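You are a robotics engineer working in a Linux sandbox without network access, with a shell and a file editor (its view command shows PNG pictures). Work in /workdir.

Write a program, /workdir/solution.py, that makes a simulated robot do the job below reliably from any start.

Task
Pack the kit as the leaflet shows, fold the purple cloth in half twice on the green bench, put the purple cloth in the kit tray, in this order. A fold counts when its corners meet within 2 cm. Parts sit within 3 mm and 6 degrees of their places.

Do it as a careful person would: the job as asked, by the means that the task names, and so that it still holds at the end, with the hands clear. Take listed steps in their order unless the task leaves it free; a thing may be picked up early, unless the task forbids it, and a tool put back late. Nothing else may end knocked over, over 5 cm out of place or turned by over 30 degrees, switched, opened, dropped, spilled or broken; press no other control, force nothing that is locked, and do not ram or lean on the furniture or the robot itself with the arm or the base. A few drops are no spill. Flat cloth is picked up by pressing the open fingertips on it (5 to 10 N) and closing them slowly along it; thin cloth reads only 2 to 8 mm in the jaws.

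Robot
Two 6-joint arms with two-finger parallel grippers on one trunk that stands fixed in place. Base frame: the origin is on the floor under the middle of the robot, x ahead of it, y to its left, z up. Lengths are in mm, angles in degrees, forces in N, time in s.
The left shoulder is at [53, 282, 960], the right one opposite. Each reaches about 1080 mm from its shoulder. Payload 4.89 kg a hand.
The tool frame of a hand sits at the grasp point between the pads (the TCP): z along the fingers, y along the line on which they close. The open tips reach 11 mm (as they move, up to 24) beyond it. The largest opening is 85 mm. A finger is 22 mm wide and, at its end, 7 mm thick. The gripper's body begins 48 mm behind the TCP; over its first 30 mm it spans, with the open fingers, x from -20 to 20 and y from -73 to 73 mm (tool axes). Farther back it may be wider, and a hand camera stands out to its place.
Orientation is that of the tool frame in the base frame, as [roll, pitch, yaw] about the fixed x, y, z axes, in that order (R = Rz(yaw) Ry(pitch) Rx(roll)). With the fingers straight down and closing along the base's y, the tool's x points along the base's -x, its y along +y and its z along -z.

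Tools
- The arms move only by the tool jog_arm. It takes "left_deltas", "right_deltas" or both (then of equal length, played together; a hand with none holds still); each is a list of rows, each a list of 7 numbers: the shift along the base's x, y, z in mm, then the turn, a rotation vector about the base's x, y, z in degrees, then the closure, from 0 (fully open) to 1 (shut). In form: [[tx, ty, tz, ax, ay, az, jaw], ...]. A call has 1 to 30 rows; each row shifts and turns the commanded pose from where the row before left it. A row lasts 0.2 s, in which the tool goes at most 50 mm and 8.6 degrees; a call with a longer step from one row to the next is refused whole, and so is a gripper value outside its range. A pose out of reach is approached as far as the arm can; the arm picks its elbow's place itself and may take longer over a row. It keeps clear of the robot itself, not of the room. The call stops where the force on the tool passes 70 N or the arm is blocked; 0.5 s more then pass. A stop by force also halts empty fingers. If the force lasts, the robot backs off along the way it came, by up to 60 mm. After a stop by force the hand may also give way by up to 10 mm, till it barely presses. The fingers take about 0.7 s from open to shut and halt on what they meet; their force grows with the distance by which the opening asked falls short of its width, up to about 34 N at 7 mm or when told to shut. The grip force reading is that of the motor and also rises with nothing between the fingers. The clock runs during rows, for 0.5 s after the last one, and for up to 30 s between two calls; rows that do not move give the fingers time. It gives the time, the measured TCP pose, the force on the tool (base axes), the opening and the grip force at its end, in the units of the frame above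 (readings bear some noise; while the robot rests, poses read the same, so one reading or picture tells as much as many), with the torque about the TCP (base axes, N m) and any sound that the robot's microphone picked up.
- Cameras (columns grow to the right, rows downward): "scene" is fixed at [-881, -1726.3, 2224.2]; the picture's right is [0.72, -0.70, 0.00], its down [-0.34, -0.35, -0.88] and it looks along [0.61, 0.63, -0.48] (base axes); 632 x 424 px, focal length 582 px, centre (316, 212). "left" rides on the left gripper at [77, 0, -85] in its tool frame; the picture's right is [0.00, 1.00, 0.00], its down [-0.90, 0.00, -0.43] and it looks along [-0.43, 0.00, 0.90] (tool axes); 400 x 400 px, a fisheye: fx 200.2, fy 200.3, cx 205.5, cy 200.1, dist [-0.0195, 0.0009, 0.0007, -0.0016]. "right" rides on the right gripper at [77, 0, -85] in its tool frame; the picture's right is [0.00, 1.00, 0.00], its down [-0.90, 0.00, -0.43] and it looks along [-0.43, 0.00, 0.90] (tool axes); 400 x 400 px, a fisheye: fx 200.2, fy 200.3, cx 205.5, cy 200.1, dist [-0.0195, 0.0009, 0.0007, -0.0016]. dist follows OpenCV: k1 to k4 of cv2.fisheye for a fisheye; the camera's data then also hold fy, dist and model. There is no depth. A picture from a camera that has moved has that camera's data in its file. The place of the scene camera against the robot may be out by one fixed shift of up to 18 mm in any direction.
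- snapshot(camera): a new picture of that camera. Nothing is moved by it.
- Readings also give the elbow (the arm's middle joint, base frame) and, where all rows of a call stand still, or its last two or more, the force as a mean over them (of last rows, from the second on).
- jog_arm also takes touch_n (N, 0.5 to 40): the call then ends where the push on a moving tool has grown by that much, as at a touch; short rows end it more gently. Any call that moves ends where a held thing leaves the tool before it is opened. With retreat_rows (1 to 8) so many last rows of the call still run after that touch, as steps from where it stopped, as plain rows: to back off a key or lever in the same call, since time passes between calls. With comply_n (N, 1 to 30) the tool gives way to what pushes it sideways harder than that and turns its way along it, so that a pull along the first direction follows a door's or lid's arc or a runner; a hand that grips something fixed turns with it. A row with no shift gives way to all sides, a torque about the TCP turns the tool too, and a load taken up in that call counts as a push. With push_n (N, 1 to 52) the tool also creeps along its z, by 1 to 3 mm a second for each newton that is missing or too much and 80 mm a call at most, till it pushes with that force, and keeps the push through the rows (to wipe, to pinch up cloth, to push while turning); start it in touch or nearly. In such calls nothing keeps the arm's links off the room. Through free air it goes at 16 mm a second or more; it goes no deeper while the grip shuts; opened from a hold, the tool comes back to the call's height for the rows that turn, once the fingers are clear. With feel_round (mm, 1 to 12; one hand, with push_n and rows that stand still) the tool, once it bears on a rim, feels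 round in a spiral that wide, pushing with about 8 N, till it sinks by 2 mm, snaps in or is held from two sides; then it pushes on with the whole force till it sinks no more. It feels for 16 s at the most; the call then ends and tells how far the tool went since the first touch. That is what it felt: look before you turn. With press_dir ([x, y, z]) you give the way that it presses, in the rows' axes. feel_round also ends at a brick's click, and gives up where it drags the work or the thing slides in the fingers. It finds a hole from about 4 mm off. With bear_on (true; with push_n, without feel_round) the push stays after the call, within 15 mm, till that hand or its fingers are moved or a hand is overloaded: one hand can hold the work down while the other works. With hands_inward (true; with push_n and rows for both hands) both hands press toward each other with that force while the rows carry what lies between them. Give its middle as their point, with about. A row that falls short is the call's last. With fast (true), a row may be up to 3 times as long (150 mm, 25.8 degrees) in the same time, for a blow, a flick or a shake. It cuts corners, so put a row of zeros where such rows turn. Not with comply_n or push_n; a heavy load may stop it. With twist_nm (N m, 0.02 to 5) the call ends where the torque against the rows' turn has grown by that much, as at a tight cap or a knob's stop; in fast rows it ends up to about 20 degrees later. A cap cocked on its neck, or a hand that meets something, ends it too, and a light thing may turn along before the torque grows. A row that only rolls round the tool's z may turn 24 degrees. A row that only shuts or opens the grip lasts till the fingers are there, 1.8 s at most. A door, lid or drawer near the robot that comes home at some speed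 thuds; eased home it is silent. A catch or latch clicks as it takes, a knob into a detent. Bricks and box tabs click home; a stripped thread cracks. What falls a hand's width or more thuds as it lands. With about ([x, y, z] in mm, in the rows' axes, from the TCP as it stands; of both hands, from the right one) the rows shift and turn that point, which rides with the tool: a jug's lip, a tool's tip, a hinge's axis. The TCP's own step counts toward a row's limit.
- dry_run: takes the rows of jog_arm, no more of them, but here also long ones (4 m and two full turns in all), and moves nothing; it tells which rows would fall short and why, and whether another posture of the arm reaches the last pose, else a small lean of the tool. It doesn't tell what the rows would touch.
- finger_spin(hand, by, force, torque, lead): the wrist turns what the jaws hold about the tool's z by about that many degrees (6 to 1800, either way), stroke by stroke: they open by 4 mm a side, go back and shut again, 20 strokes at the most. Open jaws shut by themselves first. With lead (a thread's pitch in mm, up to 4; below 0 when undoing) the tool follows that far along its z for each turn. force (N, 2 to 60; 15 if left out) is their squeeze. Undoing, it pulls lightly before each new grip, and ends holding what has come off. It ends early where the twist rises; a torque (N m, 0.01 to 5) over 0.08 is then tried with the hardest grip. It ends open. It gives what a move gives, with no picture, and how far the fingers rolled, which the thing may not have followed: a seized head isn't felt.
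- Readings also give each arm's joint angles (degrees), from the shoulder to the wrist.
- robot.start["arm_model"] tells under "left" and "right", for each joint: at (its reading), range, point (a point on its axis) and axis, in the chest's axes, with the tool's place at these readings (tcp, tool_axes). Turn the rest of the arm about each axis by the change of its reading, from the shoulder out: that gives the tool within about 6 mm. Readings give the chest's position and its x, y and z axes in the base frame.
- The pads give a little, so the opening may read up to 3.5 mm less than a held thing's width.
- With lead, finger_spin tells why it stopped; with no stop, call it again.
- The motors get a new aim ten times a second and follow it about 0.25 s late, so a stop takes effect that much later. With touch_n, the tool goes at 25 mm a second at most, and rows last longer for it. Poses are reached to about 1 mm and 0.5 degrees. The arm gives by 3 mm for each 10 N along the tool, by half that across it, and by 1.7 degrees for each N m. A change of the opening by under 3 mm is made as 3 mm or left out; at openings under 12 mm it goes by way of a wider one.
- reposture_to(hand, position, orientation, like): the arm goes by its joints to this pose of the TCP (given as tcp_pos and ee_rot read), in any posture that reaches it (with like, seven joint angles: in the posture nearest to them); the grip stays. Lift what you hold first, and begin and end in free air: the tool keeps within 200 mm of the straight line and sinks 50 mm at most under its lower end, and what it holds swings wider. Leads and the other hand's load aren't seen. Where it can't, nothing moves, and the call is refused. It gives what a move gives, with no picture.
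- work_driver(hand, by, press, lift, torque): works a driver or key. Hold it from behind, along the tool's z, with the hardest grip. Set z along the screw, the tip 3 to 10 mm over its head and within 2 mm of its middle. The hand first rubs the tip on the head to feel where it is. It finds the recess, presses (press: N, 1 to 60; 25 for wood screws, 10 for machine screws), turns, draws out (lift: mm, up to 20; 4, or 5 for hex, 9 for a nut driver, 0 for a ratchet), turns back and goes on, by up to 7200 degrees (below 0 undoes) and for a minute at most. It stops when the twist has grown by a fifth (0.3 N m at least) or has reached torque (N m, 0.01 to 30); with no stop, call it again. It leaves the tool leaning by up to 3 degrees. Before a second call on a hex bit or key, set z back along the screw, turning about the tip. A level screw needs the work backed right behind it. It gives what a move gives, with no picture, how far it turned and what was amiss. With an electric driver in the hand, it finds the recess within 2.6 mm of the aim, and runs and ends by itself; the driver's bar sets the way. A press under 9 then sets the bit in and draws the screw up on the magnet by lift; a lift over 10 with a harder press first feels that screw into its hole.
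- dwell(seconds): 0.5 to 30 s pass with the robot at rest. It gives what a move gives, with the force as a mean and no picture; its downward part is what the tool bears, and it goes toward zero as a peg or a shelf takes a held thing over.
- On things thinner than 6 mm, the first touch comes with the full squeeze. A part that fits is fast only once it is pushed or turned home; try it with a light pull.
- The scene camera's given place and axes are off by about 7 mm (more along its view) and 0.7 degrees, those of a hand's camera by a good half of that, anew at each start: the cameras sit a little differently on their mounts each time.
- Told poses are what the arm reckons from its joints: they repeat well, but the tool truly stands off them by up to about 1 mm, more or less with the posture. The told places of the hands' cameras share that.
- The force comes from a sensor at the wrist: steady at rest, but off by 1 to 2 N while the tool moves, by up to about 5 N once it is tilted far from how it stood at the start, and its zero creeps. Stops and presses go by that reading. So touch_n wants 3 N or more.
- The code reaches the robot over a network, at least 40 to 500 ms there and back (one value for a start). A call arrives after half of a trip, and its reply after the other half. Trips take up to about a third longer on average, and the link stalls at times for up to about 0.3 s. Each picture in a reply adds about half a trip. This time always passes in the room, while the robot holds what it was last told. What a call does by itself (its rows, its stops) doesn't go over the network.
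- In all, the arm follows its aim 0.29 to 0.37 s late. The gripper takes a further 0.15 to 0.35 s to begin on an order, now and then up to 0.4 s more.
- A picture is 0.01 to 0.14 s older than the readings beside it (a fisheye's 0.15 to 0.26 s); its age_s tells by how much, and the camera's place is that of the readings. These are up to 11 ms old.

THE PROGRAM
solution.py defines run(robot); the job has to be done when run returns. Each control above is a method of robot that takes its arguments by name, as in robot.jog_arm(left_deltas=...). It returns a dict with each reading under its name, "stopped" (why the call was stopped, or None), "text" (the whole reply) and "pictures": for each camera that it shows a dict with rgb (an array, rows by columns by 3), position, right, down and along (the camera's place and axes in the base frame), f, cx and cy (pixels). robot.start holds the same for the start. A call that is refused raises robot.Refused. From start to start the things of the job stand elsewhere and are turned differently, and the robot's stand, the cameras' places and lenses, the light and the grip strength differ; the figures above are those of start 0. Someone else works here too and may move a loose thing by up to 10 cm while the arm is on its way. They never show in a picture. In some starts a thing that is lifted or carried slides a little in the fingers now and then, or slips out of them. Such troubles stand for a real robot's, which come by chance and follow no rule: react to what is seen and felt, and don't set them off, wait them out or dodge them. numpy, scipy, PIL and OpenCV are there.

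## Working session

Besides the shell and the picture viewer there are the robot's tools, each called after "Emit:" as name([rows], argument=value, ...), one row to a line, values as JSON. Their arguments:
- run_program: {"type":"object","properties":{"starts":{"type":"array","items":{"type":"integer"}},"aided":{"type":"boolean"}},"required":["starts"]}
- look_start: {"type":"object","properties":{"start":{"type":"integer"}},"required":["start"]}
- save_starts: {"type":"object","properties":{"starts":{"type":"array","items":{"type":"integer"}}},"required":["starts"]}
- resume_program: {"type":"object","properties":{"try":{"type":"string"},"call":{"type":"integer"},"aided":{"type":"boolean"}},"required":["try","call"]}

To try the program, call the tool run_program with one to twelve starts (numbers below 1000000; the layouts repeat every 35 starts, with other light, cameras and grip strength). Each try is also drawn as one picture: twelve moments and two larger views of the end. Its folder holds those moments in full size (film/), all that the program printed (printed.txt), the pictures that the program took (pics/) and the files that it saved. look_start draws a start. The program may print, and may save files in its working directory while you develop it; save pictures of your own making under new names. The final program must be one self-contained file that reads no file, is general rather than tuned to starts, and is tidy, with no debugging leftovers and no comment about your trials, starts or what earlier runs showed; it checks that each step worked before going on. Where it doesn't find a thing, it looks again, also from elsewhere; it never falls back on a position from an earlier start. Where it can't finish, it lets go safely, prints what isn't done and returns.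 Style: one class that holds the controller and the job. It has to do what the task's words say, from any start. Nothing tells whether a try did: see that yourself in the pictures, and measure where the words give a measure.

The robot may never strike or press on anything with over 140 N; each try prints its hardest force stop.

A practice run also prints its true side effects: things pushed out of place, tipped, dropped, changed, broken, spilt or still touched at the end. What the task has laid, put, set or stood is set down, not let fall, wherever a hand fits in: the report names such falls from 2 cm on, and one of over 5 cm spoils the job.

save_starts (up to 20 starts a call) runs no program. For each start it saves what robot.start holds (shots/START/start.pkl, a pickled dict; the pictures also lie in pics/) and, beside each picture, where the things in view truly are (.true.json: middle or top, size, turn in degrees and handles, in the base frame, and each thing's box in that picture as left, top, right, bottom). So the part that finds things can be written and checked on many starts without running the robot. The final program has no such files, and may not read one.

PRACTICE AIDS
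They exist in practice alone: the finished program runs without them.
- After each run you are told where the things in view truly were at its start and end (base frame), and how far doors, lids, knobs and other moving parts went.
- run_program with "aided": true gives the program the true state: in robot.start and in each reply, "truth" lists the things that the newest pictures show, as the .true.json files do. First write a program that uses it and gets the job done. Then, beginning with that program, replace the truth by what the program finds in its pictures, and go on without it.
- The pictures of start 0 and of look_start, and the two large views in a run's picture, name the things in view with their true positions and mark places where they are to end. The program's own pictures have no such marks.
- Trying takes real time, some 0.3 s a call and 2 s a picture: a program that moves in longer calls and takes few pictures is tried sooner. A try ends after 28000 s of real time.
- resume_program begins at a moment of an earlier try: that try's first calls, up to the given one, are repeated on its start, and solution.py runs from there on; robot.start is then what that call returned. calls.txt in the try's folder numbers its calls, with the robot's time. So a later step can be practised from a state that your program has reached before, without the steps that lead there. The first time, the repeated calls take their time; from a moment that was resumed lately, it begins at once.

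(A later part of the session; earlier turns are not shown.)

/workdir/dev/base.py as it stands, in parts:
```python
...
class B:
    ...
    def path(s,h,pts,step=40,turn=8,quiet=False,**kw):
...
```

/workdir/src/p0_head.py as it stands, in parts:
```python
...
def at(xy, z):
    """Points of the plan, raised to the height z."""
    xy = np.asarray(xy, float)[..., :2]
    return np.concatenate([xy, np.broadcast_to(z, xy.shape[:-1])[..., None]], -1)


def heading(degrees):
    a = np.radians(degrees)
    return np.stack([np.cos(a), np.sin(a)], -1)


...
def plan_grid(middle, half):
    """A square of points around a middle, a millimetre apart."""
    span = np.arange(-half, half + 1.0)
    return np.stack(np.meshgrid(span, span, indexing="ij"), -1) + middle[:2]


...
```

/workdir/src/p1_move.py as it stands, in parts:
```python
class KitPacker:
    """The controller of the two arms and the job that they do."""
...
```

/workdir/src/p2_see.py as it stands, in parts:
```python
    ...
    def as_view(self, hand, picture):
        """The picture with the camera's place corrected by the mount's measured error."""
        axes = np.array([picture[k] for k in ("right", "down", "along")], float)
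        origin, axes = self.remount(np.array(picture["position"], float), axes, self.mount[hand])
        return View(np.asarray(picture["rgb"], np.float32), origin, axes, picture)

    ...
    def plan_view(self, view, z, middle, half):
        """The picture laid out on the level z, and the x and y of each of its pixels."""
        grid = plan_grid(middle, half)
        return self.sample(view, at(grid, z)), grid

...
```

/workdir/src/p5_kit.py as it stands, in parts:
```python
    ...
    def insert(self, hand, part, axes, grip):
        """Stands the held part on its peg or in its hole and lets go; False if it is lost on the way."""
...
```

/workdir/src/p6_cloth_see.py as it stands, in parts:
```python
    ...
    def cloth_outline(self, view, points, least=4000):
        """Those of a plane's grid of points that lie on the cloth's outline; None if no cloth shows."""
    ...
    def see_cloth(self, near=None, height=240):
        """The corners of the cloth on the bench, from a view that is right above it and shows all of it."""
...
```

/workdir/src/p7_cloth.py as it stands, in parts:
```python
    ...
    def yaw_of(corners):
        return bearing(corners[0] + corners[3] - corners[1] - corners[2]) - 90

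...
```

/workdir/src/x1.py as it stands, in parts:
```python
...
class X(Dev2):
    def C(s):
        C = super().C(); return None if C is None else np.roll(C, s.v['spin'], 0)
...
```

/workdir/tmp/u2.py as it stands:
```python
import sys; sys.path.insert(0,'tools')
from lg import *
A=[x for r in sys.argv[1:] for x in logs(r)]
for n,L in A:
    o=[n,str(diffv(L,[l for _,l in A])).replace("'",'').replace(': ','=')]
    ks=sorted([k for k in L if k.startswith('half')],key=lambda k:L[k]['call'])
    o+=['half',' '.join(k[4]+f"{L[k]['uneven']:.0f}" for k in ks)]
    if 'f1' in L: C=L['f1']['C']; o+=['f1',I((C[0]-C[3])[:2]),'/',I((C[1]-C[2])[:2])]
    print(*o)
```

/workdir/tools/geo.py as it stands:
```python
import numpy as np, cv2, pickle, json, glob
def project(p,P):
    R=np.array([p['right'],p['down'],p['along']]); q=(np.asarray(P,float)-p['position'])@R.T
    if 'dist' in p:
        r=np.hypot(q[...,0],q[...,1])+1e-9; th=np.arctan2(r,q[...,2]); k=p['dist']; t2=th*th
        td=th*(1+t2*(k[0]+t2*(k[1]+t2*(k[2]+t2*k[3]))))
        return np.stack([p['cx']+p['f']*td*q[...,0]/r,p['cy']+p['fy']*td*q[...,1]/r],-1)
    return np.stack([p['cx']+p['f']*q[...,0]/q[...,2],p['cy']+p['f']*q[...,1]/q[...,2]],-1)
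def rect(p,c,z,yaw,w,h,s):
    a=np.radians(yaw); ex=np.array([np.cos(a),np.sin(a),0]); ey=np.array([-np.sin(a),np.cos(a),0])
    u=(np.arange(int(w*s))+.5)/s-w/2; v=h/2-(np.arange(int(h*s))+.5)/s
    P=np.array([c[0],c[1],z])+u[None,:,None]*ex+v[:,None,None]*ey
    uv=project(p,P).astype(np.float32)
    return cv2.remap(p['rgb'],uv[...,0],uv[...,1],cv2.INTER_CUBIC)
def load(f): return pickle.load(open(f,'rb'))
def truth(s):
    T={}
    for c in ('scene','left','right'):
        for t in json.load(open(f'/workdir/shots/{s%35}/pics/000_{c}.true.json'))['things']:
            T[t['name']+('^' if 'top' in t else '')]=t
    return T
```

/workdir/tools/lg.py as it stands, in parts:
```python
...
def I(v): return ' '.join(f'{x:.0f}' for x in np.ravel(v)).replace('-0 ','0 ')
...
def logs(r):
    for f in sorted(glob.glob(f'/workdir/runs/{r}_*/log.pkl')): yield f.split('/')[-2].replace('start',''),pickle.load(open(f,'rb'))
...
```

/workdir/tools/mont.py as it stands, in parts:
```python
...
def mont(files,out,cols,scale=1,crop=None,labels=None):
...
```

Emit:
run_program(starts=[20,55,8,10,45,19,31,66,1,14,49,12], aided=true)

```text
start 20: the program ran to its end; ended at 122 s after 65 calls; force stops 0; side effects: none; picture: runs/071_start20/film.png
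truly, at the start (base frame, mm): kit tray middle [825.0, 70.0, 769.0], turned -91.0 degrees; short black spool middle [710.0, -315.0, 766.0], turned 35.0 degrees; short red spool middle [814.0, -112.0, 766.0], turned -44.0 degrees; short teal spool middle [678.0, -157.0, 766.0], turned -165.0 degrees; short purple spool middle [779.0, -211.0, 766.0], turned -49.0 degrees; short white spool middle [872.0, -230.0, 766.0], turned -119.0 degrees; yellow bead tube middle [887.0, -120.0, 768.0], turned -57.0 degrees; pink bead tube middle [744.0, -129.0, 768.0], turned -166.0 degrees; blue bead tube middle [943.0, -235.0, 768.0], turned 140.0 degrees; orange bead tube middle [767.0, -354.0, 768.0], turned 151.0 degrees; green bead tube middle [953.0, -111.0, 768.0], turned 50.0 degrees; purple cloth middle [847.0, 385.0, 741.0], its own corners [[736.0, 545.0, 741.0], [689.0, 289.0, 741.0], [947.0, 236.0, 741.0], [995.0, 491.0, 741.0]], 100% lying open; green bench top [925.0, 260.0, 740.0], turned -90.0 degrees; kit tray top [766.0, 71.0, 745.0], turned -91.0 degrees
truly, at the end (base frame, mm): kit tray middle [825.0, 70.0, 769.0], turned -91.0 degrees; short black spool middle [710.0, -315.0, 766.0], turned 35.0 degrees; short red spool middle [814.0, -112.0, 766.0], turned -44.0 degrees; short teal spool middle [678.0, -157.0, 766.0], turned -165.0 degrees; short purple spool middle [779.0, -211.0, 766.0], turned -49.0 degrees; short white spool middle [872.0, -230.0, 766.0], turned -119.0 degrees; yellow bead tube middle [887.0, -120.0, 768.0], turned -57.0 degrees; pink bead tube middle [744.0, -129.0, 768.0], turned -166.0 degrees; blue bead tube middle [943.0, -235.0, 768.0], turned 140.0 degrees; orange bead tube middle [767.0, -354.0, 768.0], turned 151.0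 degrees; green bead tube middle [953.0, -111.0, 768.0], turned 50.0 degrees; purple cloth middle [728.0, 354.0, 742.0], its own corners [[791.0, 212.0, 741.0], [788.0, 219.0, 743.0], [788.0, 483.0, 741.0], [788.0, 476.0, 741.0]], 53% lying open; green bench top [925.0, 260.0, 740.0], turned -90.0 degrees; kit tray top [766.0, 71.0, 745.0], turned -91.0 degrees

start 55: the program ran to its end; ended at 166 s after 80 calls; force stops 0; side effects: none; picture: runs/071_start55/film.png
truly, at the start (base frame, mm): kit tray middle [825.0, 70.0, 769.0], turned -91.0 degrees; short black spool middle [710.0, -315.0, 766.0], turned 35.0 degrees; short red spool middle [814.0, -112.0, 766.0], turned -44.0 degrees; short teal spool middle [678.0, -157.0, 766.0], turned -165.0 degrees; short purple spool middle [779.0, -211.0, 766.0], turned -49.0 degrees; short white spool middle [872.0, -230.0, 766.0], turned -119.0 degrees; yellow bead tube middle [887.0, -120.0, 768.0], turned -57.0 degrees; pink bead tube middle [744.0, -129.0, 768.0], turned -166.0 degrees; blue bead tube middle [943.0, -235.0, 768.0], turned 140.0 degrees; orange bead tube middle [767.0, -354.0, 768.0], turned 151.0 degrees; green bead tube middle [953.0, -111.0, 768.0], turned 50.0 degrees; purple cloth middle [847.0, 385.0, 741.0], its own corners [[736.0, 545.0, 741.0], [689.0, 289.0, 741.0], [947.0, 236.0, 741.0], [995.0, 491.0, 741.0]], 100% lying open; green bench top [925.0, 260.0, 740.0], turned -90.0 degrees; kit tray top [766.0, 71.0, 745.0], turned -91.0 degrees
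truly, at the end (base frame, mm): kit tray middle [825.0, 70.0, 769.0], turned -91.0 degrees; short black spool middle [710.0, -315.0, 766.0], turned 35.0 degrees; short red spool middle [814.0, -112.0, 766.0], turned -44.0 degrees; short teal spool middle [678.0, -157.0, 766.0], turned -165.0 degrees; short purple spool middle [779.0, -211.0, 766.0], turned -49.0 degrees; short white spool middle [872.0, -230.0, 766.0], turned -119.0 degrees; yellow bead tube middle [887.0, -120.0, 768.0], turned -57.0 degrees; pink bead tube middle [744.0, -129.0, 768.0], turned -166.0 degrees; blue bead tube middle [943.0, -235.0, 768.0], turned 140.0 degrees; orange bead tube middle [767.0, -354.0, 768.0], turned 151.0 degrees; green bead tube middle [953.0, -111.0, 768.0], turned 50.0 degrees; purple cloth middle [778.0, 364.0, 741.0], its own corners [[647.0, 221.0, 741.0], [907.0, 231.0, 741.0], [896.0, 495.0, 741.0], [647.0, 485.0, 741.0]], 100% lying open; green bench top [925.0, 260.0, 740.0], turned -90.0 degrees; kit tray top [766.0, 71.0, 745.0], turned -91.0 degrees
                          ~~~~~~~~~~~~~~^^^^^^
  File "solution.py", line 1586, in fold_once
    c = KitPacker.fold_once(s, near); s.rec('f1', seen=c)
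  File "solution.py", line 1221, in fold_once
    raise Failure("the cloth cannot be pinched up")
<run_path>.Failure: the cloth cannot be pinched up

start 8: the program ran to its end; ended at 123 s after 64 calls; force stops 0; side effects: none; picture: runs/071_start8/film.png
truly, at the start (base frame, mm): kit tray middle [781.0, 61.0, 769.0], turned -91.0 degrees; short black spool middle [764.0, -240.0, 766.0], turned 116.0 degrees; short red spool middle [798.0, -104.0, 766.0], turned 16.0 degrees; short teal spool middle [669.0, -225.0, 766.0], turned 117.0 degrees; short purple spool middle [672.0, -334.0, 766.0], turned 88.0 degrees; short white spool middle [890.0, -168.0, 766.0], turned -74.0 degrees; yellow bead tube middle [719.0, -325.0, 768.0], turned 85.0 degrees; pink bead tube middle [872.0, -106.0, 768.0], turned -141.0 degrees; blue bead tube middle [799.0, -158.0, 768.0], turned -10.0 degrees; orange bead tube middle [688.0, -98.0, 768.0], turned -77.0 degrees; green bead tube middle [789.0, -343.0, 768.0], turned 167.0 degrees; purple cloth middle [849.0, 367.0, 741.0], its own corners [[759.0, 540.0, 741.0], [679.0, 293.0, 741.0], [928.0, 205.0, 741.0], [1009.0, 452.0, 741.0]], 100% lying open; green bench top [875.0, 260.0, 740.0], turned -90.0 degrees; kit tray top [722.0, 62.0, 745.0], turned -91.0 degrees
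truly, at the end (base frame, mm): kit tray middle [781.0, 61.0, 769.0], turned -91.0 degrees; short black spool middle [764.0, -240.0, 766.0], turned 116.0 degrees; short red spool middle [798.0, -104.0, 766.0], turned 16.0 degrees; short teal spool middle [669.0, -225.0, 766.0], turned 117.0 degrees; short purple spool middle [672.0, -334.0, 766.0], turned 88.0 degrees; short white spool middle [890.0, -168.0, 766.0], turned -74.0 degrees; yellow bead tube middle [719.0, -325.0, 768.0], turned 85.0 degrees; pink bead tube middle [872.0, -106.0, 768.0], turned -141.0 degrees; blue bead tube middle [799.0, -158.0, 768.0], turned -10.0 degrees; orange bead tube middle [688.0, -98.0, 768.0], turned -77.0 degrees; green bead tube middle [789.0, -343.0, 768.0], turned 167.0 degrees; purple cloth middle [675.0, 343.0, 743.0], its own corners [[740.0, 204.0, 741.0], [734.0, 208.0, 743.0], [740.0, 472.0, 741.0], [723.0, 469.0, 741.0]], 52% lying open; green bench top [875.0, 260.0, 740.0], turned -90.0 degrees; kit tray top [722.0, 62.0, 745.0], turned -91.0 degrees

start 10: the program ran to its end; ended at 105 s after 62 calls; force stops 0; side effects: none; picture: runs/071_start10/film.png
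truly, at the start (base frame, mm): kit tray middle [791.0, 38.0, 769.0], turned -93.0 degrees; short black spool middle [895.0, -338.0, 766.0], turned 108.0 degrees; short red spool middle [867.0, -175.0, 766.0], turned 143.0 degrees; short teal spool middle [695.0, -344.0, 766.0], turned 77.0 degrees; short purple spool middle [648.0, -268.0, 766.0], turned 132.0 degrees; short white spool middle [841.0, -240.0, 766.0], turned 33.0 degrees; yellow bead tube middle [751.0, -342.0, 768.0], turned 59.0 degrees; pink bead tube middle [799.0, -136.0, 768.0], turned 101.0 degrees; blue bead tube middle [728.0, -138.0, 768.0], turned -158.0 degrees; orange bead tube middle [622.0, -151.0, 768.0], turned 170.0 degrees; green bead tube middle [780.0, -206.0, 768.0], turned 111.0 degrees; purple cloth middle [824.0, 363.0, 741.0], its own corners [[697.0, 511.0, 741.0], [677.0, 252.0, 741.0], [939.0, 225.0, 741.0], [960.0, 484.0, 741.0]], 100% lying open; green bench top [875.0, 260.0, 740.0], turned -90.0 degrees; kit tray top [732.0, 41.0, 745.0], turned -93.0 degrees
truly, at the end (base frame, mm): kit tray middle [791.0, 38.0, 769.0], turned -93.0 degrees; short black spool middle [895.0, -338.0, 766.0], turned 108.0 degrees; short red spool middle [867.0, -175.0, 766.0], turned 143.0 degrees; short teal spool middle [695.0, -344.0, 766.0], turned 77.0 degrees; short purple spool middle [648.0, -268.0, 766.0], turned 132.0 degrees; short white spool middle [841.0, -240.0, 766.0], turned 33.0 degrees; yellow bead tube middle [751.0, -342.0, 768.0], turned 59.0 degrees; pink bead tube middle [799.0, -136.0, 768.0], turned 101.0 degrees; blue bead tube middle [728.0, -138.0, 768.0], turned -158.0 degrees; orange bead tube middle [622.0, -151.0, 768.0], turned 170.0 degrees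; green bead tube middle [780.0, -206.0, 768.0], turned 111.0 degrees; purple cloth middle [676.0, 320.0, 742.0], its own corners [[744.0, 180.0, 741.0], [739.0, 187.0, 743.0], [734.0, 449.0, 742.0], [733.0, 445.0, 741.0]], 54% lying open; green bench top [875.0, 260.0, 740.0], turned -90.0 degrees; kit tray top [732.0, 41.0, 745.0], turned -93.0 degrees

start 45: the program ran to its end; ended at 113 s after 61 calls; force stops 0; side effects: none; picture: runs/071_start45/film.png
truly, at the start (base frame, mm): kit tray middle [791.0, 38.0, 769.0], turned -93.0 degrees; short black spool middle [895.0, -338.0, 766.0], turned 108.0 degrees; short red spool middle [867.0, -174.0, 766.0], turned 144.0 degrees; short teal spool middle [696.0, -343.0, 766.0], turned 77.0 degrees; short purple spool middle [648.0, -268.0, 766.0], turned 132.0 degrees; short white spool middle [841.0, -240.0, 766.0], turned 33.0 degrees; yellow bead tube middle [751.0, -342.0, 768.0], turned 59.0 degrees; pink bead tube middle [799.0, -136.0, 768.0], turned 101.0 degrees; blue bead tube middle [728.0, -137.0, 768.0], turned -158.0 degrees; orange bead tube middle [622.0, -151.0, 768.0], turned 170.0 degrees; green bead tube middle [781.0, -206.0, 768.0], turned 111.0 degrees; purple cloth middle [824.0, 364.0, 741.0], its own corners [[697.0, 511.0, 741.0], [676.0, 252.0, 741.0], [939.0, 226.0, 741.0], [960.0, 484.0, 741.0]], 100% lying open; green bench top [875.0, 260.0, 740.0], turned -90.0 degrees; kit tray top [732.0, 41.0, 745.0], turned -93.0 degrees
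truly, at the end (base frame, mm): kit tray middle [791.0, 38.0, 769.0], turned -93.0 degrees; short black spool middle [895.0, -338.0, 766.0], turned 108.0 degrees; short red spool middle [867.0, -174.0, 766.0], turned 144.0 degrees; short teal spool middle [696.0, -343.0, 766.0], turned 77.0 degrees; short purple spool middle [648.0, -268.0, 766.0], turned 132.0 degrees; short white spool middle [841.0, -240.0, 766.0], turned 33.0 degrees; yellow bead tube middle [751.0, -342.0, 768.0], turned 59.0 degrees; pink bead tube middle [799.0, -136.0, 768.0], turned 101.0 degrees; blue bead tube middle [728.0, -137.0, 768.0], turned -158.0 degrees; orange bead tube middle [622.0, -151.0, 768.0], turned 170.0 degrees; green bead tube middle [781.0, -206.0, 768.0], turned 111.0 degrees; purple cloth middle [678.0, 320.0, 742.0], its own corners [[742.0, 178.0, 741.0], [740.0, 185.0, 743.0], [737.0, 448.0, 741.0], [739.0, 443.0, 741.0]], 53% lying open; green bench top [875.0, 260.0, 740.0], turned -90.0 degrees; kit tray top [732.0, 41.0, 745.0], turned -93.0 degrees

start 19: the program ran to its end; ended at 136 s after 73 calls; force stops 0; side effects: none; picture: runs/071_start19/film.png
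truly, at the start (base frame, mm): kit tray middle [794.0, 153.0, 769.0], turned -89.0 degrees; short black spool middle [906.0, -82.0, 766.0], turned -172.0 degrees; short red spool middle [666.0, -83.0, 766.0], turned 117.0 degrees; short teal spool middle [812.0, -11.0, 766.0], turned -9.0 degrees; short purple spool middle [735.0, -158.0, 766.0], turned 8.0 degrees; short white spool middle [835.0, -136.0, 766.0], turned 156.0 degrees; yellow bead tube middle [717.0, -101.0, 768.0], turned 90.0 degrees; pink bead tube middle [649.0, -212.0, 768.0], turned -147.0 degrees; blue bead tube middle [745.0, -23.0, 768.0], turned -159.0 degrees; orange bead tube middle [877.0, -223.0, 768.0], turned 124.0 degrees; green bead tube middle [896.0, -8.0, 768.0], turned -170.0 degrees; purple cloth middle [820.0, 468.0, 741.0], its own corners [[729.0, 640.0, 741.0], [651.0, 392.0, 741.0], [900.0, 307.0, 741.0], [979.0, 555.0, 741.0]], 100% lying open; green bench top [875.0, 360.0, 740.0], turned -90.0 degrees; kit tray top [735.0, 152.0, 745.0], turned -89.0 degrees
truly, at the end (base frame, mm): kit tray middle [794.0, 153.0, 769.0], turned -89.0 degrees; short black spool middle [906.0, -82.0, 766.0], turned -172.0 degrees; short red spool middle [666.0, -83.0, 766.0], turned 117.0 degrees; short teal spool middle [812.0, -11.0, 766.0], turned -9.0 degrees; short purple spool middle [735.0, -158.0, 766.0], turned 8.0 degrees; short white spool middle [835.0, -136.0, 766.0], turned 156.0 degrees; yellow bead tube middle [717.0, -101.0, 768.0], turned 90.0 degrees; pink bead tube middle [649.0, -212.0, 768.0], turned -147.0 degrees; blue bead tube middle [745.0, -23.0, 768.0], turned -159.0 degrees; orange bead tube middle [877.0, -223.0, 768.0], turned 124.0 degrees; green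 bead tube middle [896.0, -8.0, 768.0], turned -170.0 degrees; purple cloth middle [681.0, 447.0, 742.0], its own corners [[743.0, 306.0, 741.0], [740.0, 311.0, 743.0], [741.0, 575.0, 741.0], [742.0, 571.0, 741.0]], 54% lying open; green bench top [875.0, 360.0, 740.0], turned -90.0 degrees; kit tray top [735.0, 152.0, 745.0], turned -89.0 degrees

start 31: the program ran to its end; ended at 109 s after 66 calls; force stops 0; side effects: none; picture: runs/071_start31/film.png
truly, at the start (base frame, mm): kit tray middle [815.0, 64.0, 769.0], turned 85.0 degrees; short black spool middle [781.0, -122.0, 766.0], turned 81.0 degrees; short red spool middle [871.0, -189.0, 766.0], turned -40.0 degrees; short teal spool middle [752.0, -213.0, 766.0], turned 163.0 degrees; short purple spool middle [761.0, -299.0, 766.0], turned -76.0 degrees; short white spool middle [894.0, -336.0, 766.0], turned 95.0 degrees; yellow bead tube middle [958.0, -102.0, 768.0], turned 110.0 degrees; pink bead tube middle [828.0, -313.0, 768.0], turned 161.0 degrees; blue bead tube middle [953.0, -168.0, 768.0], turned -77.0 degrees; orange bead tube middle [863.0, -132.0, 768.0], turned -77.0 degrees; green bead tube middle [726.0, -102.0, 768.0], turned -80.0 degrees; purple cloth middle [816.0, 399.0, 741.0], its own corners [[676.0, 536.0, 741.0], [677.0, 276.0, 741.0], [941.0, 271.0, 741.0], [941.0, 530.0, 741.0]], 100% lying open; green bench top [925.0, 260.0, 740.0], turned -90.0 degrees; kit tray top [874.0, 59.0, 745.0], turned 85.0 degrees
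truly, at the end (base frame, mm): kit tray middle [815.0, 64.0, 769.0], turned 85.0 degrees; short black spool middle [781.0, -122.0, 766.0], turned 81.0 degrees; short red spool middle [871.0, -189.0, 766.0], turned -40.0 degrees; short teal spool middle [752.0, -213.0, 766.0], turned 163.0 degrees; short purple spool middle [761.0, -299.0, 766.0], turned -76.0 degrees; short white spool middle [894.0, -336.0, 766.0], turned 95.0 degrees; yellow bead tube middle [958.0, -102.0, 768.0], turned 110.0 degrees; pink bead tube middle [828.0, -313.0, 768.0], turned 161.0 degrees; blue bead tube middle [953.0, -168.0, 768.0], turned -77.0 degrees; orange bead tube middle [863.0, -132.0, 768.0], turned -77.0 degrees; green bead tube middle [726.0, -102.0, 768.0], turned -80.0 degrees; purple cloth middle [731.0, 354.0, 742.0], its own corners [[795.0, 212.0, 741.0], [793.0, 220.0, 742.0], [787.0, 483.0, 741.0], [790.0, 477.0, 741.0]], 53% lying open; green bench top [925.0, 260.0, 740.0], turned -90.0 degrees; kit tray top [874.0, 59.0, 745.0], turned 85.0 degrees

start 66: the program ran to its end; ended at 108 s after 62 calls; force stops 0; side effects: none; picture: runs/071_start66/film.png
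truly, at the start (base frame, mm): kit tray middle [815.0, 64.0, 769.0], turned 85.0 degrees; short black spool middle [781.0, -122.0, 766.0], turned 81.0 degrees; short red spool middle [871.0, -189.0, 766.0], turned -40.0 degrees; short teal spool middle [752.0, -213.0, 766.0], turned 163.0 degrees; short purple spool middle [761.0, -299.0, 766.0], turned -76.0 degrees; short white spool middle [894.0, -336.0, 766.0], turned 95.0 degrees; yellow bead tube middle [958.0, -102.0, 768.0], turned 110.0 degrees; pink bead tube middle [828.0, -313.0, 768.0], turned 161.0 degrees; blue bead tube middle [953.0, -168.0, 768.0], turned -77.0 degrees; orange bead tube middle [863.0, -132.0, 768.0], turned -77.0 degrees; green bead tube middle [726.0, -102.0, 768.0], turned -80.0 degrees; purple cloth middle [816.0, 399.0, 741.0], its own corners [[676.0, 536.0, 741.0], [677.0, 276.0, 741.0], [941.0, 271.0, 741.0], [941.0, 530.0, 741.0]], 100% lying open; green bench top [925.0, 260.0, 740.0], turned -90.0 degrees; kit tray top [874.0, 59.0, 745.0], turned 85.0 degrees
truly, at the end (base frame, mm): kit tray middle [815.0, 64.0, 769.0], turned 85.0 degrees; short black spool middle [781.0, -122.0, 766.0], turned 81.0 degrees; short red spool middle [871.0, -189.0, 766.0], turned -40.0 degrees; short teal spool middle [752.0, -213.0, 766.0], turned 163.0 degrees; short purple spool middle [761.0, -299.0, 766.0], turned -76.0 degrees; short white spool middle [894.0, -336.0, 766.0], turned 95.0 degrees; yellow bead tube middle [958.0, -102.0, 768.0], turned 110.0 degrees; pink bead tube middle [828.0, -313.0, 768.0], turned 161.0 degrees; blue bead tube middle [953.0, -168.0, 768.0], turned -77.0 degrees; orange bead tube middle [863.0, -132.0, 768.0], turned -77.0 degrees;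 green bead tube middle [726.0, -102.0, 768.0], turned -80.0 degrees; purple cloth middle [727.0, 360.0, 742.0], its own corners [[791.0, 218.0, 741.0], [787.0, 226.0, 743.0], [787.0, 488.0, 741.0], [788.0, 483.0, 741.0]], 53% lying open; green bench top [925.0, 260.0, 740.0], turned -90.0 degrees; kit tray top [874.0, 59.0, 745.0], turned 85.0 degrees

start 1: the program ran to its end; ended at 105 s after 62 calls; force stops 0; side effects: none; picture: runs/071_start1/film.png
truly, at the start (base frame, mm): kit tray middle [843.0, 102.0, 769.0], turned -89.0 degrees; short black spool middle [767.0, -217.0, 766.0], turned 97.0 degrees; short red spool middle [715.0, -76.0, 766.0], turned 35.0 degrees; short teal spool middle [851.0, -225.0, 766.0], turned 170.0 degrees; short purple spool middle [852.0, -59.0, 766.0], turned -93.0 degrees; short white spool middle [896.0, -139.0, 766.0], turned 13.0 degrees; yellow bead tube middle [943.0, -86.0, 768.0], turned 76.0 degrees; pink bead tube middle [680.0, -253.0, 768.0], turned -59.0 degrees; blue bead tube middle [693.0, -130.0, 768.0], turned -16.0 degrees; orange bead tube middle [941.0, -188.0, 768.0], turned -2.0 degrees; green bead tube middle [706.0, -196.0, 768.0], turned -98.0 degrees; purple cloth middle [845.0, 407.0, 741.0], its own corners [[691.0, 527.0, 741.0], [721.0, 269.0, 742.0], [984.0, 294.0, 741.0], [955.0, 551.0, 741.0]], 100% lying open; green bench top [925.0, 310.0, 740.0], turned -90.0 degrees; kit tray top [784.0, 101.0, 745.0], turned -89.0 degrees
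truly, at the end (base frame, mm): kit tray middle [843.0, 102.0, 769.0], turned -89.0 degrees; short black spool middle [767.0, -217.0, 766.0], turned 97.0 degrees; short red spool middle [715.0, -76.0, 766.0], turned 35.0 degrees; short teal spool middle [851.0, -225.0, 766.0], turned 170.0 degrees; short purple spool middle [852.0, -59.0, 766.0], turned -93.0 degrees; short white spool middle [896.0, -139.0, 766.0], turned 13.0 degrees; yellow bead tube middle [943.0, -86.0, 768.0], turned 76.0 degrees; pink bead tube middle [680.0, -253.0, 768.0], turned -59.0 degrees; blue bead tube middle [693.0, -130.0, 768.0], turned -16.0 degrees; orange bead tube middle [941.0, -188.0, 768.0], turned -2.0 degrees; green bead tube middle [706.0, -196.0, 768.0], turned -98.0 degrees; purple cloth middle [752.0, 408.0, 742.0], its own corners [[787.0, 258.0, 741.0], [786.0, 263.0, 744.0], [834.0, 523.0, 741.0], [834.0, 519.0, 741.0]], 54% lying open; green bench top [925.0, 310.0, 740.0], turned -90.0 degrees; kit tray top [784.0, 101.0, 745.0], turned -89.0 degrees

start 14: the program ran to its end; ended at 182 s after 108 calls; force stops 0; side effects: none; picture: runs/071_start14/film.png
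truly, at the start (base frame, mm): kit tray middle [772.0, 44.0, 769.0], turned -100.0 degrees; short black spool middle [847.0, -203.0, 766.0], turned 176.0 degrees; short red spool middle [694.0, -265.0, 766.0], turned 50.0 degrees; short teal spool middle [904.0, -302.0, 766.0], turned -45.0 degrees; short purple spool middle [842.0, -143.0, 766.0], turned -133.0 degrees; short white spool middle [654.0, -327.0, 766.0], turned 8.0 degrees; yellow bead tube middle [749.0, -264.0, 768.0], turned 109.0 degrees; pink bead tube middle [798.0, -281.0, 768.0], turned -26.0 degrees; blue bead tube middle [760.0, -161.0, 768.0], turned -152.0 degrees; orange bead tube middle [675.0, -194.0, 768.0], turned 180.0 degrees; green bead tube middle [748.0, -218.0, 768.0], turned -75.0 degrees; purple cloth middle [783.0, 332.0, 741.0], its own corners [[637.0, 463.0, 741.0], [650.0, 203.0, 741.0], [914.0, 210.0, 741.0], [902.0, 470.0, 741.0]], 100% lying open; green bench top [875.0, 260.0, 740.0], turned -90.0 degrees; kit tray top [714.0, 54.0, 745.0], turned -100.0 degrees
truly, at the end (base frame, mm): kit tray middle [772.0, 44.0, 769.0], turned -100.0 degrees; short black spool middle [847.0, -203.0, 766.0], turned 176.0 degrees; short red spool middle [694.0, -265.0, 766.0], turned 50.0 degrees; short teal spool middle [904.0, -302.0, 766.0], turned -45.0 degrees; short purple spool middle [842.0, -143.0, 766.0], turned -133.0 degrees; short white spool middle [654.0, -327.0, 766.0], turned 8.0 degrees; yellow bead tube middle [749.0, -264.0, 768.0], turned 109.0 degrees; pink bead tube middle [798.0, -281.0, 768.0], turned -26.0 degrees; blue bead tube middle [760.0, -161.0, 768.0], turned -152.0 degrees; orange bead tube middle [675.0, -194.0, 768.0], turned 180.0 degrees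; green bead tube middle [748.0, -218.0, 768.0], turned -75.0 degrees; purple cloth middle [682.0, 331.0, 742.0], its own corners [[747.0, 191.0, 741.0], [745.0, 197.0, 742.0], [739.0, 461.0, 741.0], [739.0, 455.0, 741.0]], 54% lying open; green bench top [875.0, 260.0, 740.0], turned -90.0 degrees; kit tray top [714.0, 54.0, 745.0], turned -100.0 degrees
 #70 ridge [246, 263, 255, 263]

start 49: the program ran to its end; ended at 134 s after 66 calls; force stops 0; side effects: none; picture: runs/071_start49/film.png
truly, at the start (base frame, mm): kit tray middle [772.0, 44.0, 769.0], turned -100.0 degrees; short black spool middle [847.0, -203.0, 766.0], turned 176.0 degrees; short red spool middle [694.0, -265.0, 766.0], turned 50.0 degrees; short teal spool middle [904.0, -302.0, 766.0], turned -45.0 degrees; short purple spool middle [842.0, -143.0, 766.0], turned -133.0 degrees; short white spool middle [654.0, -327.0, 766.0], turned 8.0 degrees; yellow bead tube middle [749.0, -264.0, 768.0], turned 109.0 degrees; pink bead tube middle [798.0, -281.0, 768.0], turned -26.0 degrees; blue bead tube middle [760.0, -161.0, 768.0], turned -152.0 degrees; orange bead tube middle [675.0, -194.0, 768.0], turned 180.0 degrees; green bead tube middle [748.0, -218.0, 768.0], turned -75.0 degrees; purple cloth middle [783.0, 332.0, 741.0], its own corners [[637.0, 463.0, 741.0], [650.0, 203.0, 741.0], [914.0, 210.0, 741.0], [902.0, 470.0, 741.0]], 100% lying open; green bench top [875.0, 260.0, 740.0], turned -90.0 degrees; kit tray top [714.0, 54.0, 745.0], turned -100.0 degrees
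truly, at the end (base frame, mm): kit tray middle [772.0, 44.0, 769.0], turned -100.0 degrees; short black spool middle [847.0, -203.0, 766.0], turned 176.0 degrees; short red spool middle [694.0, -265.0, 766.0], turned 50.0 degrees; short teal spool middle [904.0, -302.0, 766.0], turned -45.0 degrees; short purple spool middle [842.0, -143.0, 766.0], turned -133.0 degrees; short white spool middle [654.0, -327.0, 766.0], turned 8.0 degrees; yellow bead tube middle [749.0, -264.0, 768.0], turned 109.0 degrees; pink bead tube middle [798.0, -281.0, 768.0], turned -26.0 degrees; blue bead tube middle [760.0, -161.0, 768.0], turned -152.0 degrees; orange bead tube middle [675.0, -194.0, 768.0], turned 180.0 degrees; green bead tube middle [748.0, -218.0, 768.0], turned -75.0 degrees; purple cloth middle [677.0, 332.0, 742.0], its own corners [[742.0, 189.0, 741.0], [738.0, 198.0, 743.0], [735.0, 461.0, 741.0], [739.0, 455.0, 741.0]], 54% lying open; green bench top [875.0, 260.0, 740.0], turned -90.0 degrees; kit tray top [714.0, 54.0, 745.0], turned -100.0 degrees

start 12: the program ran to its end; ended at 112 s after 61 calls; force stops 0; side effects: none; picture: runs/071_start12/film.png
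truly, at the start (base frame, mm): kit tray middle [835.0, 112.0, 769.0], turned -92.0 degrees; short black spool middle [750.0, -233.0, 766.0], turned 18.0 degrees; short red spool middle [928.0, -169.0, 766.0], turned -122.0 degrees; short teal spool middle [708.0, -45.0, 766.0], turned 86.0 degrees; short purple spool middle [872.0, -255.0, 766.0], turned -27.0 degrees; short white spool middle [798.0, -87.0, 766.0], turned -110.0 degrees; yellow bead tube middle [697.0, -111.0, 768.0], turned -39.0 degrees; pink bead tube middle [820.0, -145.0, 768.0], turned -135.0 degrees; blue bead tube middle [691.0, -239.0, 768.0], turned 149.0 degrees; orange bead tube middle [956.0, -106.0, 768.0], turned -80.0 degrees; green bead tube middle [748.0, -137.0, 768.0], turned 0.0 degrees; purple cloth middle [848.0, 364.0, 741.0], its own corners [[701.0, 492.0, 741.0], [717.0, 233.0, 741.0], [981.0, 244.0, 741.0], [965.0, 502.0, 741.0]], 100% lying open; green bench top [925.0, 310.0, 740.0], turned -90.0 degrees; kit tray top [776.0, 114.0, 745.0], turned -92.0 degrees
truly, at the end (base frame, mm): kit tray middle [835.0, 112.0, 769.0], turned -92.0 degrees; short black spool middle [750.0, -233.0, 766.0], turned 18.0 degrees; short red spool middle [928.0, -169.0, 766.0], turned -122.0 degrees; short teal spool middle [708.0, -45.0, 766.0], turned 86.0 degrees; short purple spool middle [872.0, -255.0, 766.0], turned -27.0 degrees; short white spool middle [798.0, -87.0, 766.0], turned -110.0 degrees; yellow bead tube middle [697.0, -111.0, 768.0], turned -39.0 degrees; pink bead tube middle [820.0, -145.0, 768.0], turned -135.0 degrees; blue bead tube middle [691.0, -239.0, 768.0], turned 149.0 degrees; orange bead tube middle [956.0, -106.0, 768.0], turned -80.0 degrees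; green bead tube middle [748.0, -137.0, 768.0], turned 0.0 degrees; purple cloth middle [752.0, 437.0, 742.0], its own corners [[788.0, 285.0, 741.0], [789.0, 295.0, 742.0], [831.0, 555.0, 741.0], [832.0, 546.0, 741.0]], 53% lying open; green bench top [925.0, 310.0, 740.0], turned -90.0 degrees; kit tray top [776.0, 114.0, 745.0], turned -92.0 degrees
```

```bash
cd /workdir; python tmp/u2.py 071 | sort -k2
```

```text
071_55 {ins=-4, g=26} half 
071_20 {ins=-4, g=26} half l-1 r-2 f1 0 -7 / 3 -7
071_14 {ins=-4, g=26} half l-2 r11 l-1 r4 f1 0 -6 / 2 -6
071_8 {ins=-4, g=26} half l3 r-1 f1 -17 -3 / 6 -4
071_49 {ins=-4, g=32} half l-0 r0 f1 4 -6 / 4 -9
071_45 {ins=-4, g=32} half l-0 r2 f1 2 -5 / 2 -7
071_10 {ins=-4, g=32} half l-2 r-2 f1 -1 -4 / 5 -7
071_66 {ins=-4, g=32} half l-2 r-3 f1 1 -5 / 4 -8
071_31 {ins=0, g=26} half l-0 r-3 f1 3 -6 / 2 -8
071_19 {ins=0, g=26} half l-0 r1 f1 1 -4 / 3 -5
071_1 {ins=0, g=26} half l-2 r-0 f1 0 -4 / 1 -5
071_12 {ins=0, g=26} half l1 r-1 f1 1 -9 / -1 -10
```

```bash
cd /workdir; python - <<'E'
import sys; sys.path.insert(0,'tools')
from lg import *
for r in ('061','067','069','070','071'):
    for n,L in logs(r):
        k=[k for k in L if k.startswith('flat')][0]
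        e=L[k]['seen']-L[k]['C'][:,:2]
        if np.abs(e).max()>3.2: print(n,'x',I(e[:,0]),'y',I(e[:,1]))
E
cat tmp/t7.py | head -30; ls runs/071_start55/*.pkl
```

```text
061_5 x 0 2 -2 -3 y 1 2 2 2
061_53 x 0 0 -2 -3 y 0 0 0 -0
061_55 x 1 -4 -3 -3 y 1 -3 -1 -1
067_55 x 1 -5 1 0 y 0 -4 -1 -2
067_83 x 1 1 1 -1 y 2 4 3 2
067_85 x 0 1 1 1 y 2 3 1 1
069_55 x 2 -5 1 -0 y 0 -4 -1 -2
069_83 x 2 1 1 -1 y 3 5 3 1
070_101 x 2 2 2 1 y 1 4 0 -0
070_45 x 1 4 2 -0 y 0 3 2 0
070_55 x 2 -4 2 1 y 0 -4 -2 -2
071_45 x 1 4 2 -1 y 0 3 2 1
071_55 x 2 -6 1 0 y 0 -2 -1 -2
import sys,glob,pickle; sys.path[:0]=['/workdir/tools','/workdir']
from geo import *; from mont import mont
from lg import *
import solution as S
from scipy import ndimage
def cases():
  for r in ('054','056','057','058','060','061','062','063','064'):
    for n,L in logs(r):
      if 'flap' not in L: continue
      f=glob.glob(f'/workdir/runs/{n[:4]}start{n[4:]}/v*see_flap.pkl')[0]; p=pickle.load(open(f,'rb'))
      k=S.KitPacker.__new__(S.KitPacker); k.mount={'left':p['mount']}; v=k.as_view('left',p); k.edge=L['flap']['E']; C=L['flap']['C']
      yield n,k,v,C,L
if __name__=='__main__':
  ims=[];labs=[]
  for n,k,v,C,L in cases():
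    k.look_from=lambda *a:v; y=k.see_flap(v.origin[1]); e=y and round(y-C[3,1],1)
    pts=np.insert(S.plan_grid(np.array([v.origin[1],S.BENCH-85]),50),0,k.edge-3,-1)
    im=np.clip(k.sample(v,pts),0,255).astype(np.uint8).transpose(1,0,2)[::-1,::-1]; ims.append(np.ascontiguousarray(im)); labs.append(f'{n} {e}')
  mont(ims[-60:],'/workdir/tmp/a.png',12,1.4,labels=labs[-60:])
runs/071_start55/log.pkl
runs/071_start55/v001_left_find_tray.pkl
runs/071_start55/v002_left_calibrate.pkl
runs/071_start55/v003_left_calibrate.pkl
runs/071_start55/v004_left_calibrate.pkl
runs/071_start55/v005_left_see_cloth.pkl
runs/071_start55/v006_left_find_edge.pkl
runs/071_start55/v007_left_see_cloth.pkl
runs/071_start55/v008_left_see_cloth.pkl
runs/071_start55/v009_left_see_cloth.pkl
runs/071_start55/v010_left_see_cloth.pkl
runs/071_start55/v011_left_see_cloth.pkl
```

```bash
cd /workdir; cat > tmp/u7.py <<'E'
import sys; sys.path[:0]=['/workdir/tmp']
from t7 import *
import cv2
ims=[];labs=[]
for n,L in [x for r in ('067','070','071') for x in logs(r) if x[0] in('067_55','071_55','067_83','071_45','070_101','067_8')]:
    k0=sorted([k for k in L if k.startswith('flat')],key=lambda k:L[k]['call'])[0]
    for f in glob.glob(f'/workdir/runs/{n[:4]}start{n[4:]}/v*see_cloth.pkl'):
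        p=pickle.load(open(f,'rb'))
        if p['call']==L[k0]['call']: break
    k=S.KitPacker.__new__(S.KitPacker); k.mount={'left':p['mount']}; v=k.as_view('left',p); C=L[k0]['C']
    m=C[:,:2].mean(0); im,grid=k.plan_view(v,741,m,170); o=k.cloth_outline(v,S.at(S.plan_grid(v.origin,330),741))
    im=np.clip(im*1.6,0,255).astype(np.uint8).copy()
    for q in o[::2]:
        i,j=np.rint(q[:2]-grid[0,0]).astype(int)
        if 0<=i<341 and 0<=j<341: im[i,j]=(255,255,0)
    for q in C:
        i,j=np.rint(q[:2]-grid[0,0]).astype(int); cv2.circle(im,(j,i),1,(255,0,0),-1)
    ims.append(np.ascontiguousarray(im[::-1,::-1])); labs.append(n)
mont(ims,'/workdir/tmp/a.png',3,1.3,labels=labs)
E
python tmp/u7.py
```

```text
(no output)
```

View /workdir/tmp/a.png

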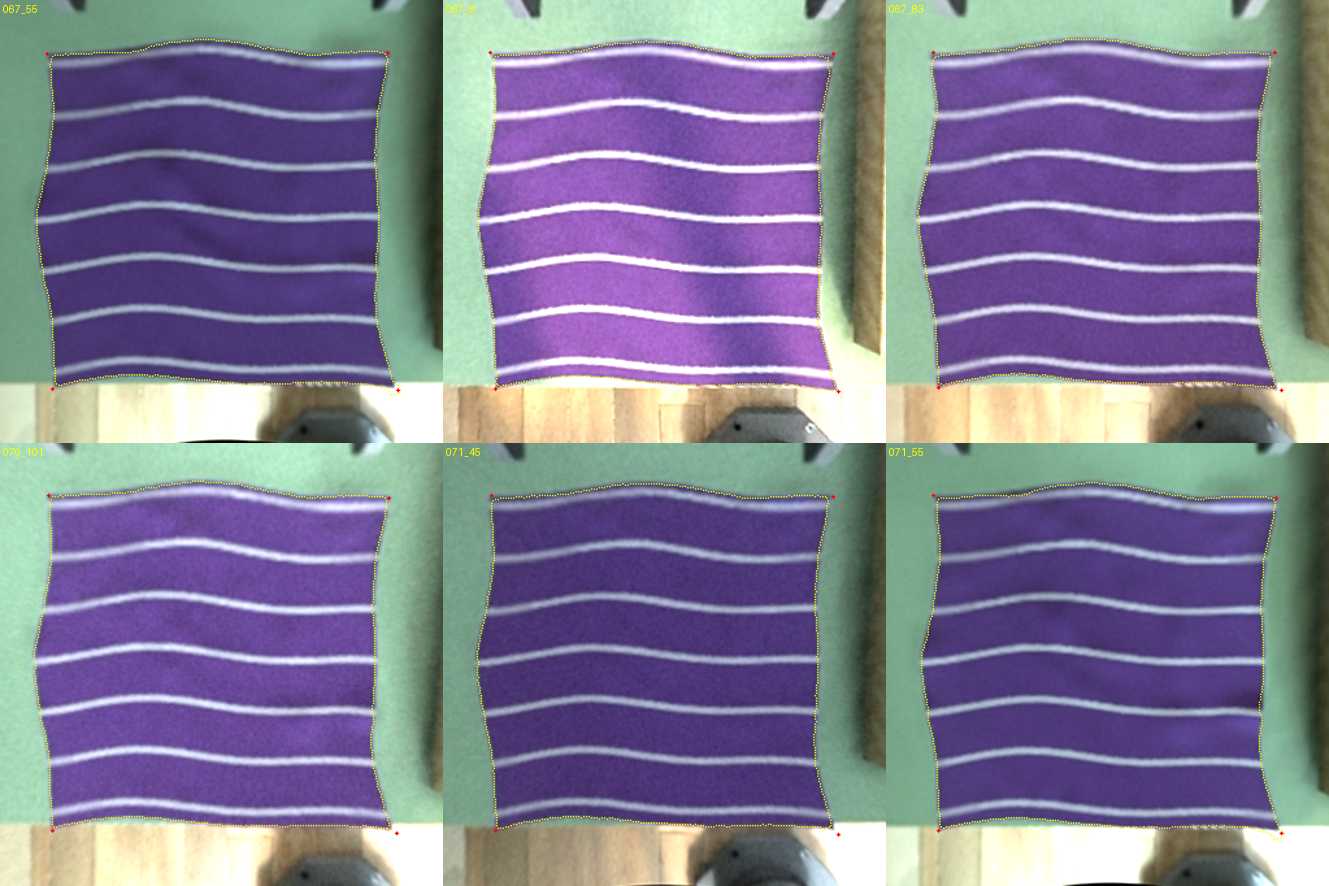

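```bash
cd /workdir; cat > tmp/u8.py <<'E'
import sys; sys.path[:0]=['/workdir/tmp']
from t7 import *
R=[]
for n,L in [x for r in ('061','067','069','070','071') for x in logs(r)]:
    k0=sorted([k for k in L if k.startswith('flat')],key=lambda k:L[k]['call'])[0]
    for f in glob.glob(f'/workdir/runs/{n[:4]}start{n[4:]}/v*see_cloth.pkl'):
        p=pickle.load(open(f,'rb'))
        if p['call']==L[k0]['call']: break
    k=S.KitPacker.__new__(S.KitPacker); k.mount={'left':p['mount']}; v=k.as_view('left',p); C=L[k0]['C'][:,:2]; seen=L[k0]['seen']
    yaw=k.yaw_of(seen); ahead,left=S.heading(yaw),S.heading(yaw+90); m=seen.mean(0)
    o=k.cloth_outline(v,S.at(S.plan_grid(m,200),741))[:,:2]
    b=o[np.abs((o-m)@ahead)<16]; l=b[(b-m)@left>0].mean(0); r=b[(b-m)@left<0].mean(0)
    R.append([(l-C[[0,3]].mean(0))@left,(r-C[[1,2]].mean(0))@left,(l-seen[[0,3]].mean(0))@left,(r-seen[[1,2]].mean(0))@left,(m-C[[0,3]].mean(0))@ahead,(m-C[[1,2]].mean(0))@ahead,(seen[[0,3]].mean(0)-C[[0,3]].mean(0))@ahead,(seen[[1,2]].mean(0)-C[[1,2]].mean(0))@ahead])
R=np.array(R); np.set_printoptions(precision=1,suppress=True); print(R.mean(0),R.std(0),R.min(0),R.max(0),sep='\n')
E
python tmp/u8.py
```

```text
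[11.  12.4 10.7 11.5  0.3  0.4  0.3  0.4]
[0.8 1.  0.4 0.9 0.8 1.2 0.8 1.2]
[ 9.4 10.   9.9 10.6 -1.7 -3.3 -1.7 -3.3]
[13.4 14.5 11.4 14.1  1.7  3.2  1.7  3.2]
```

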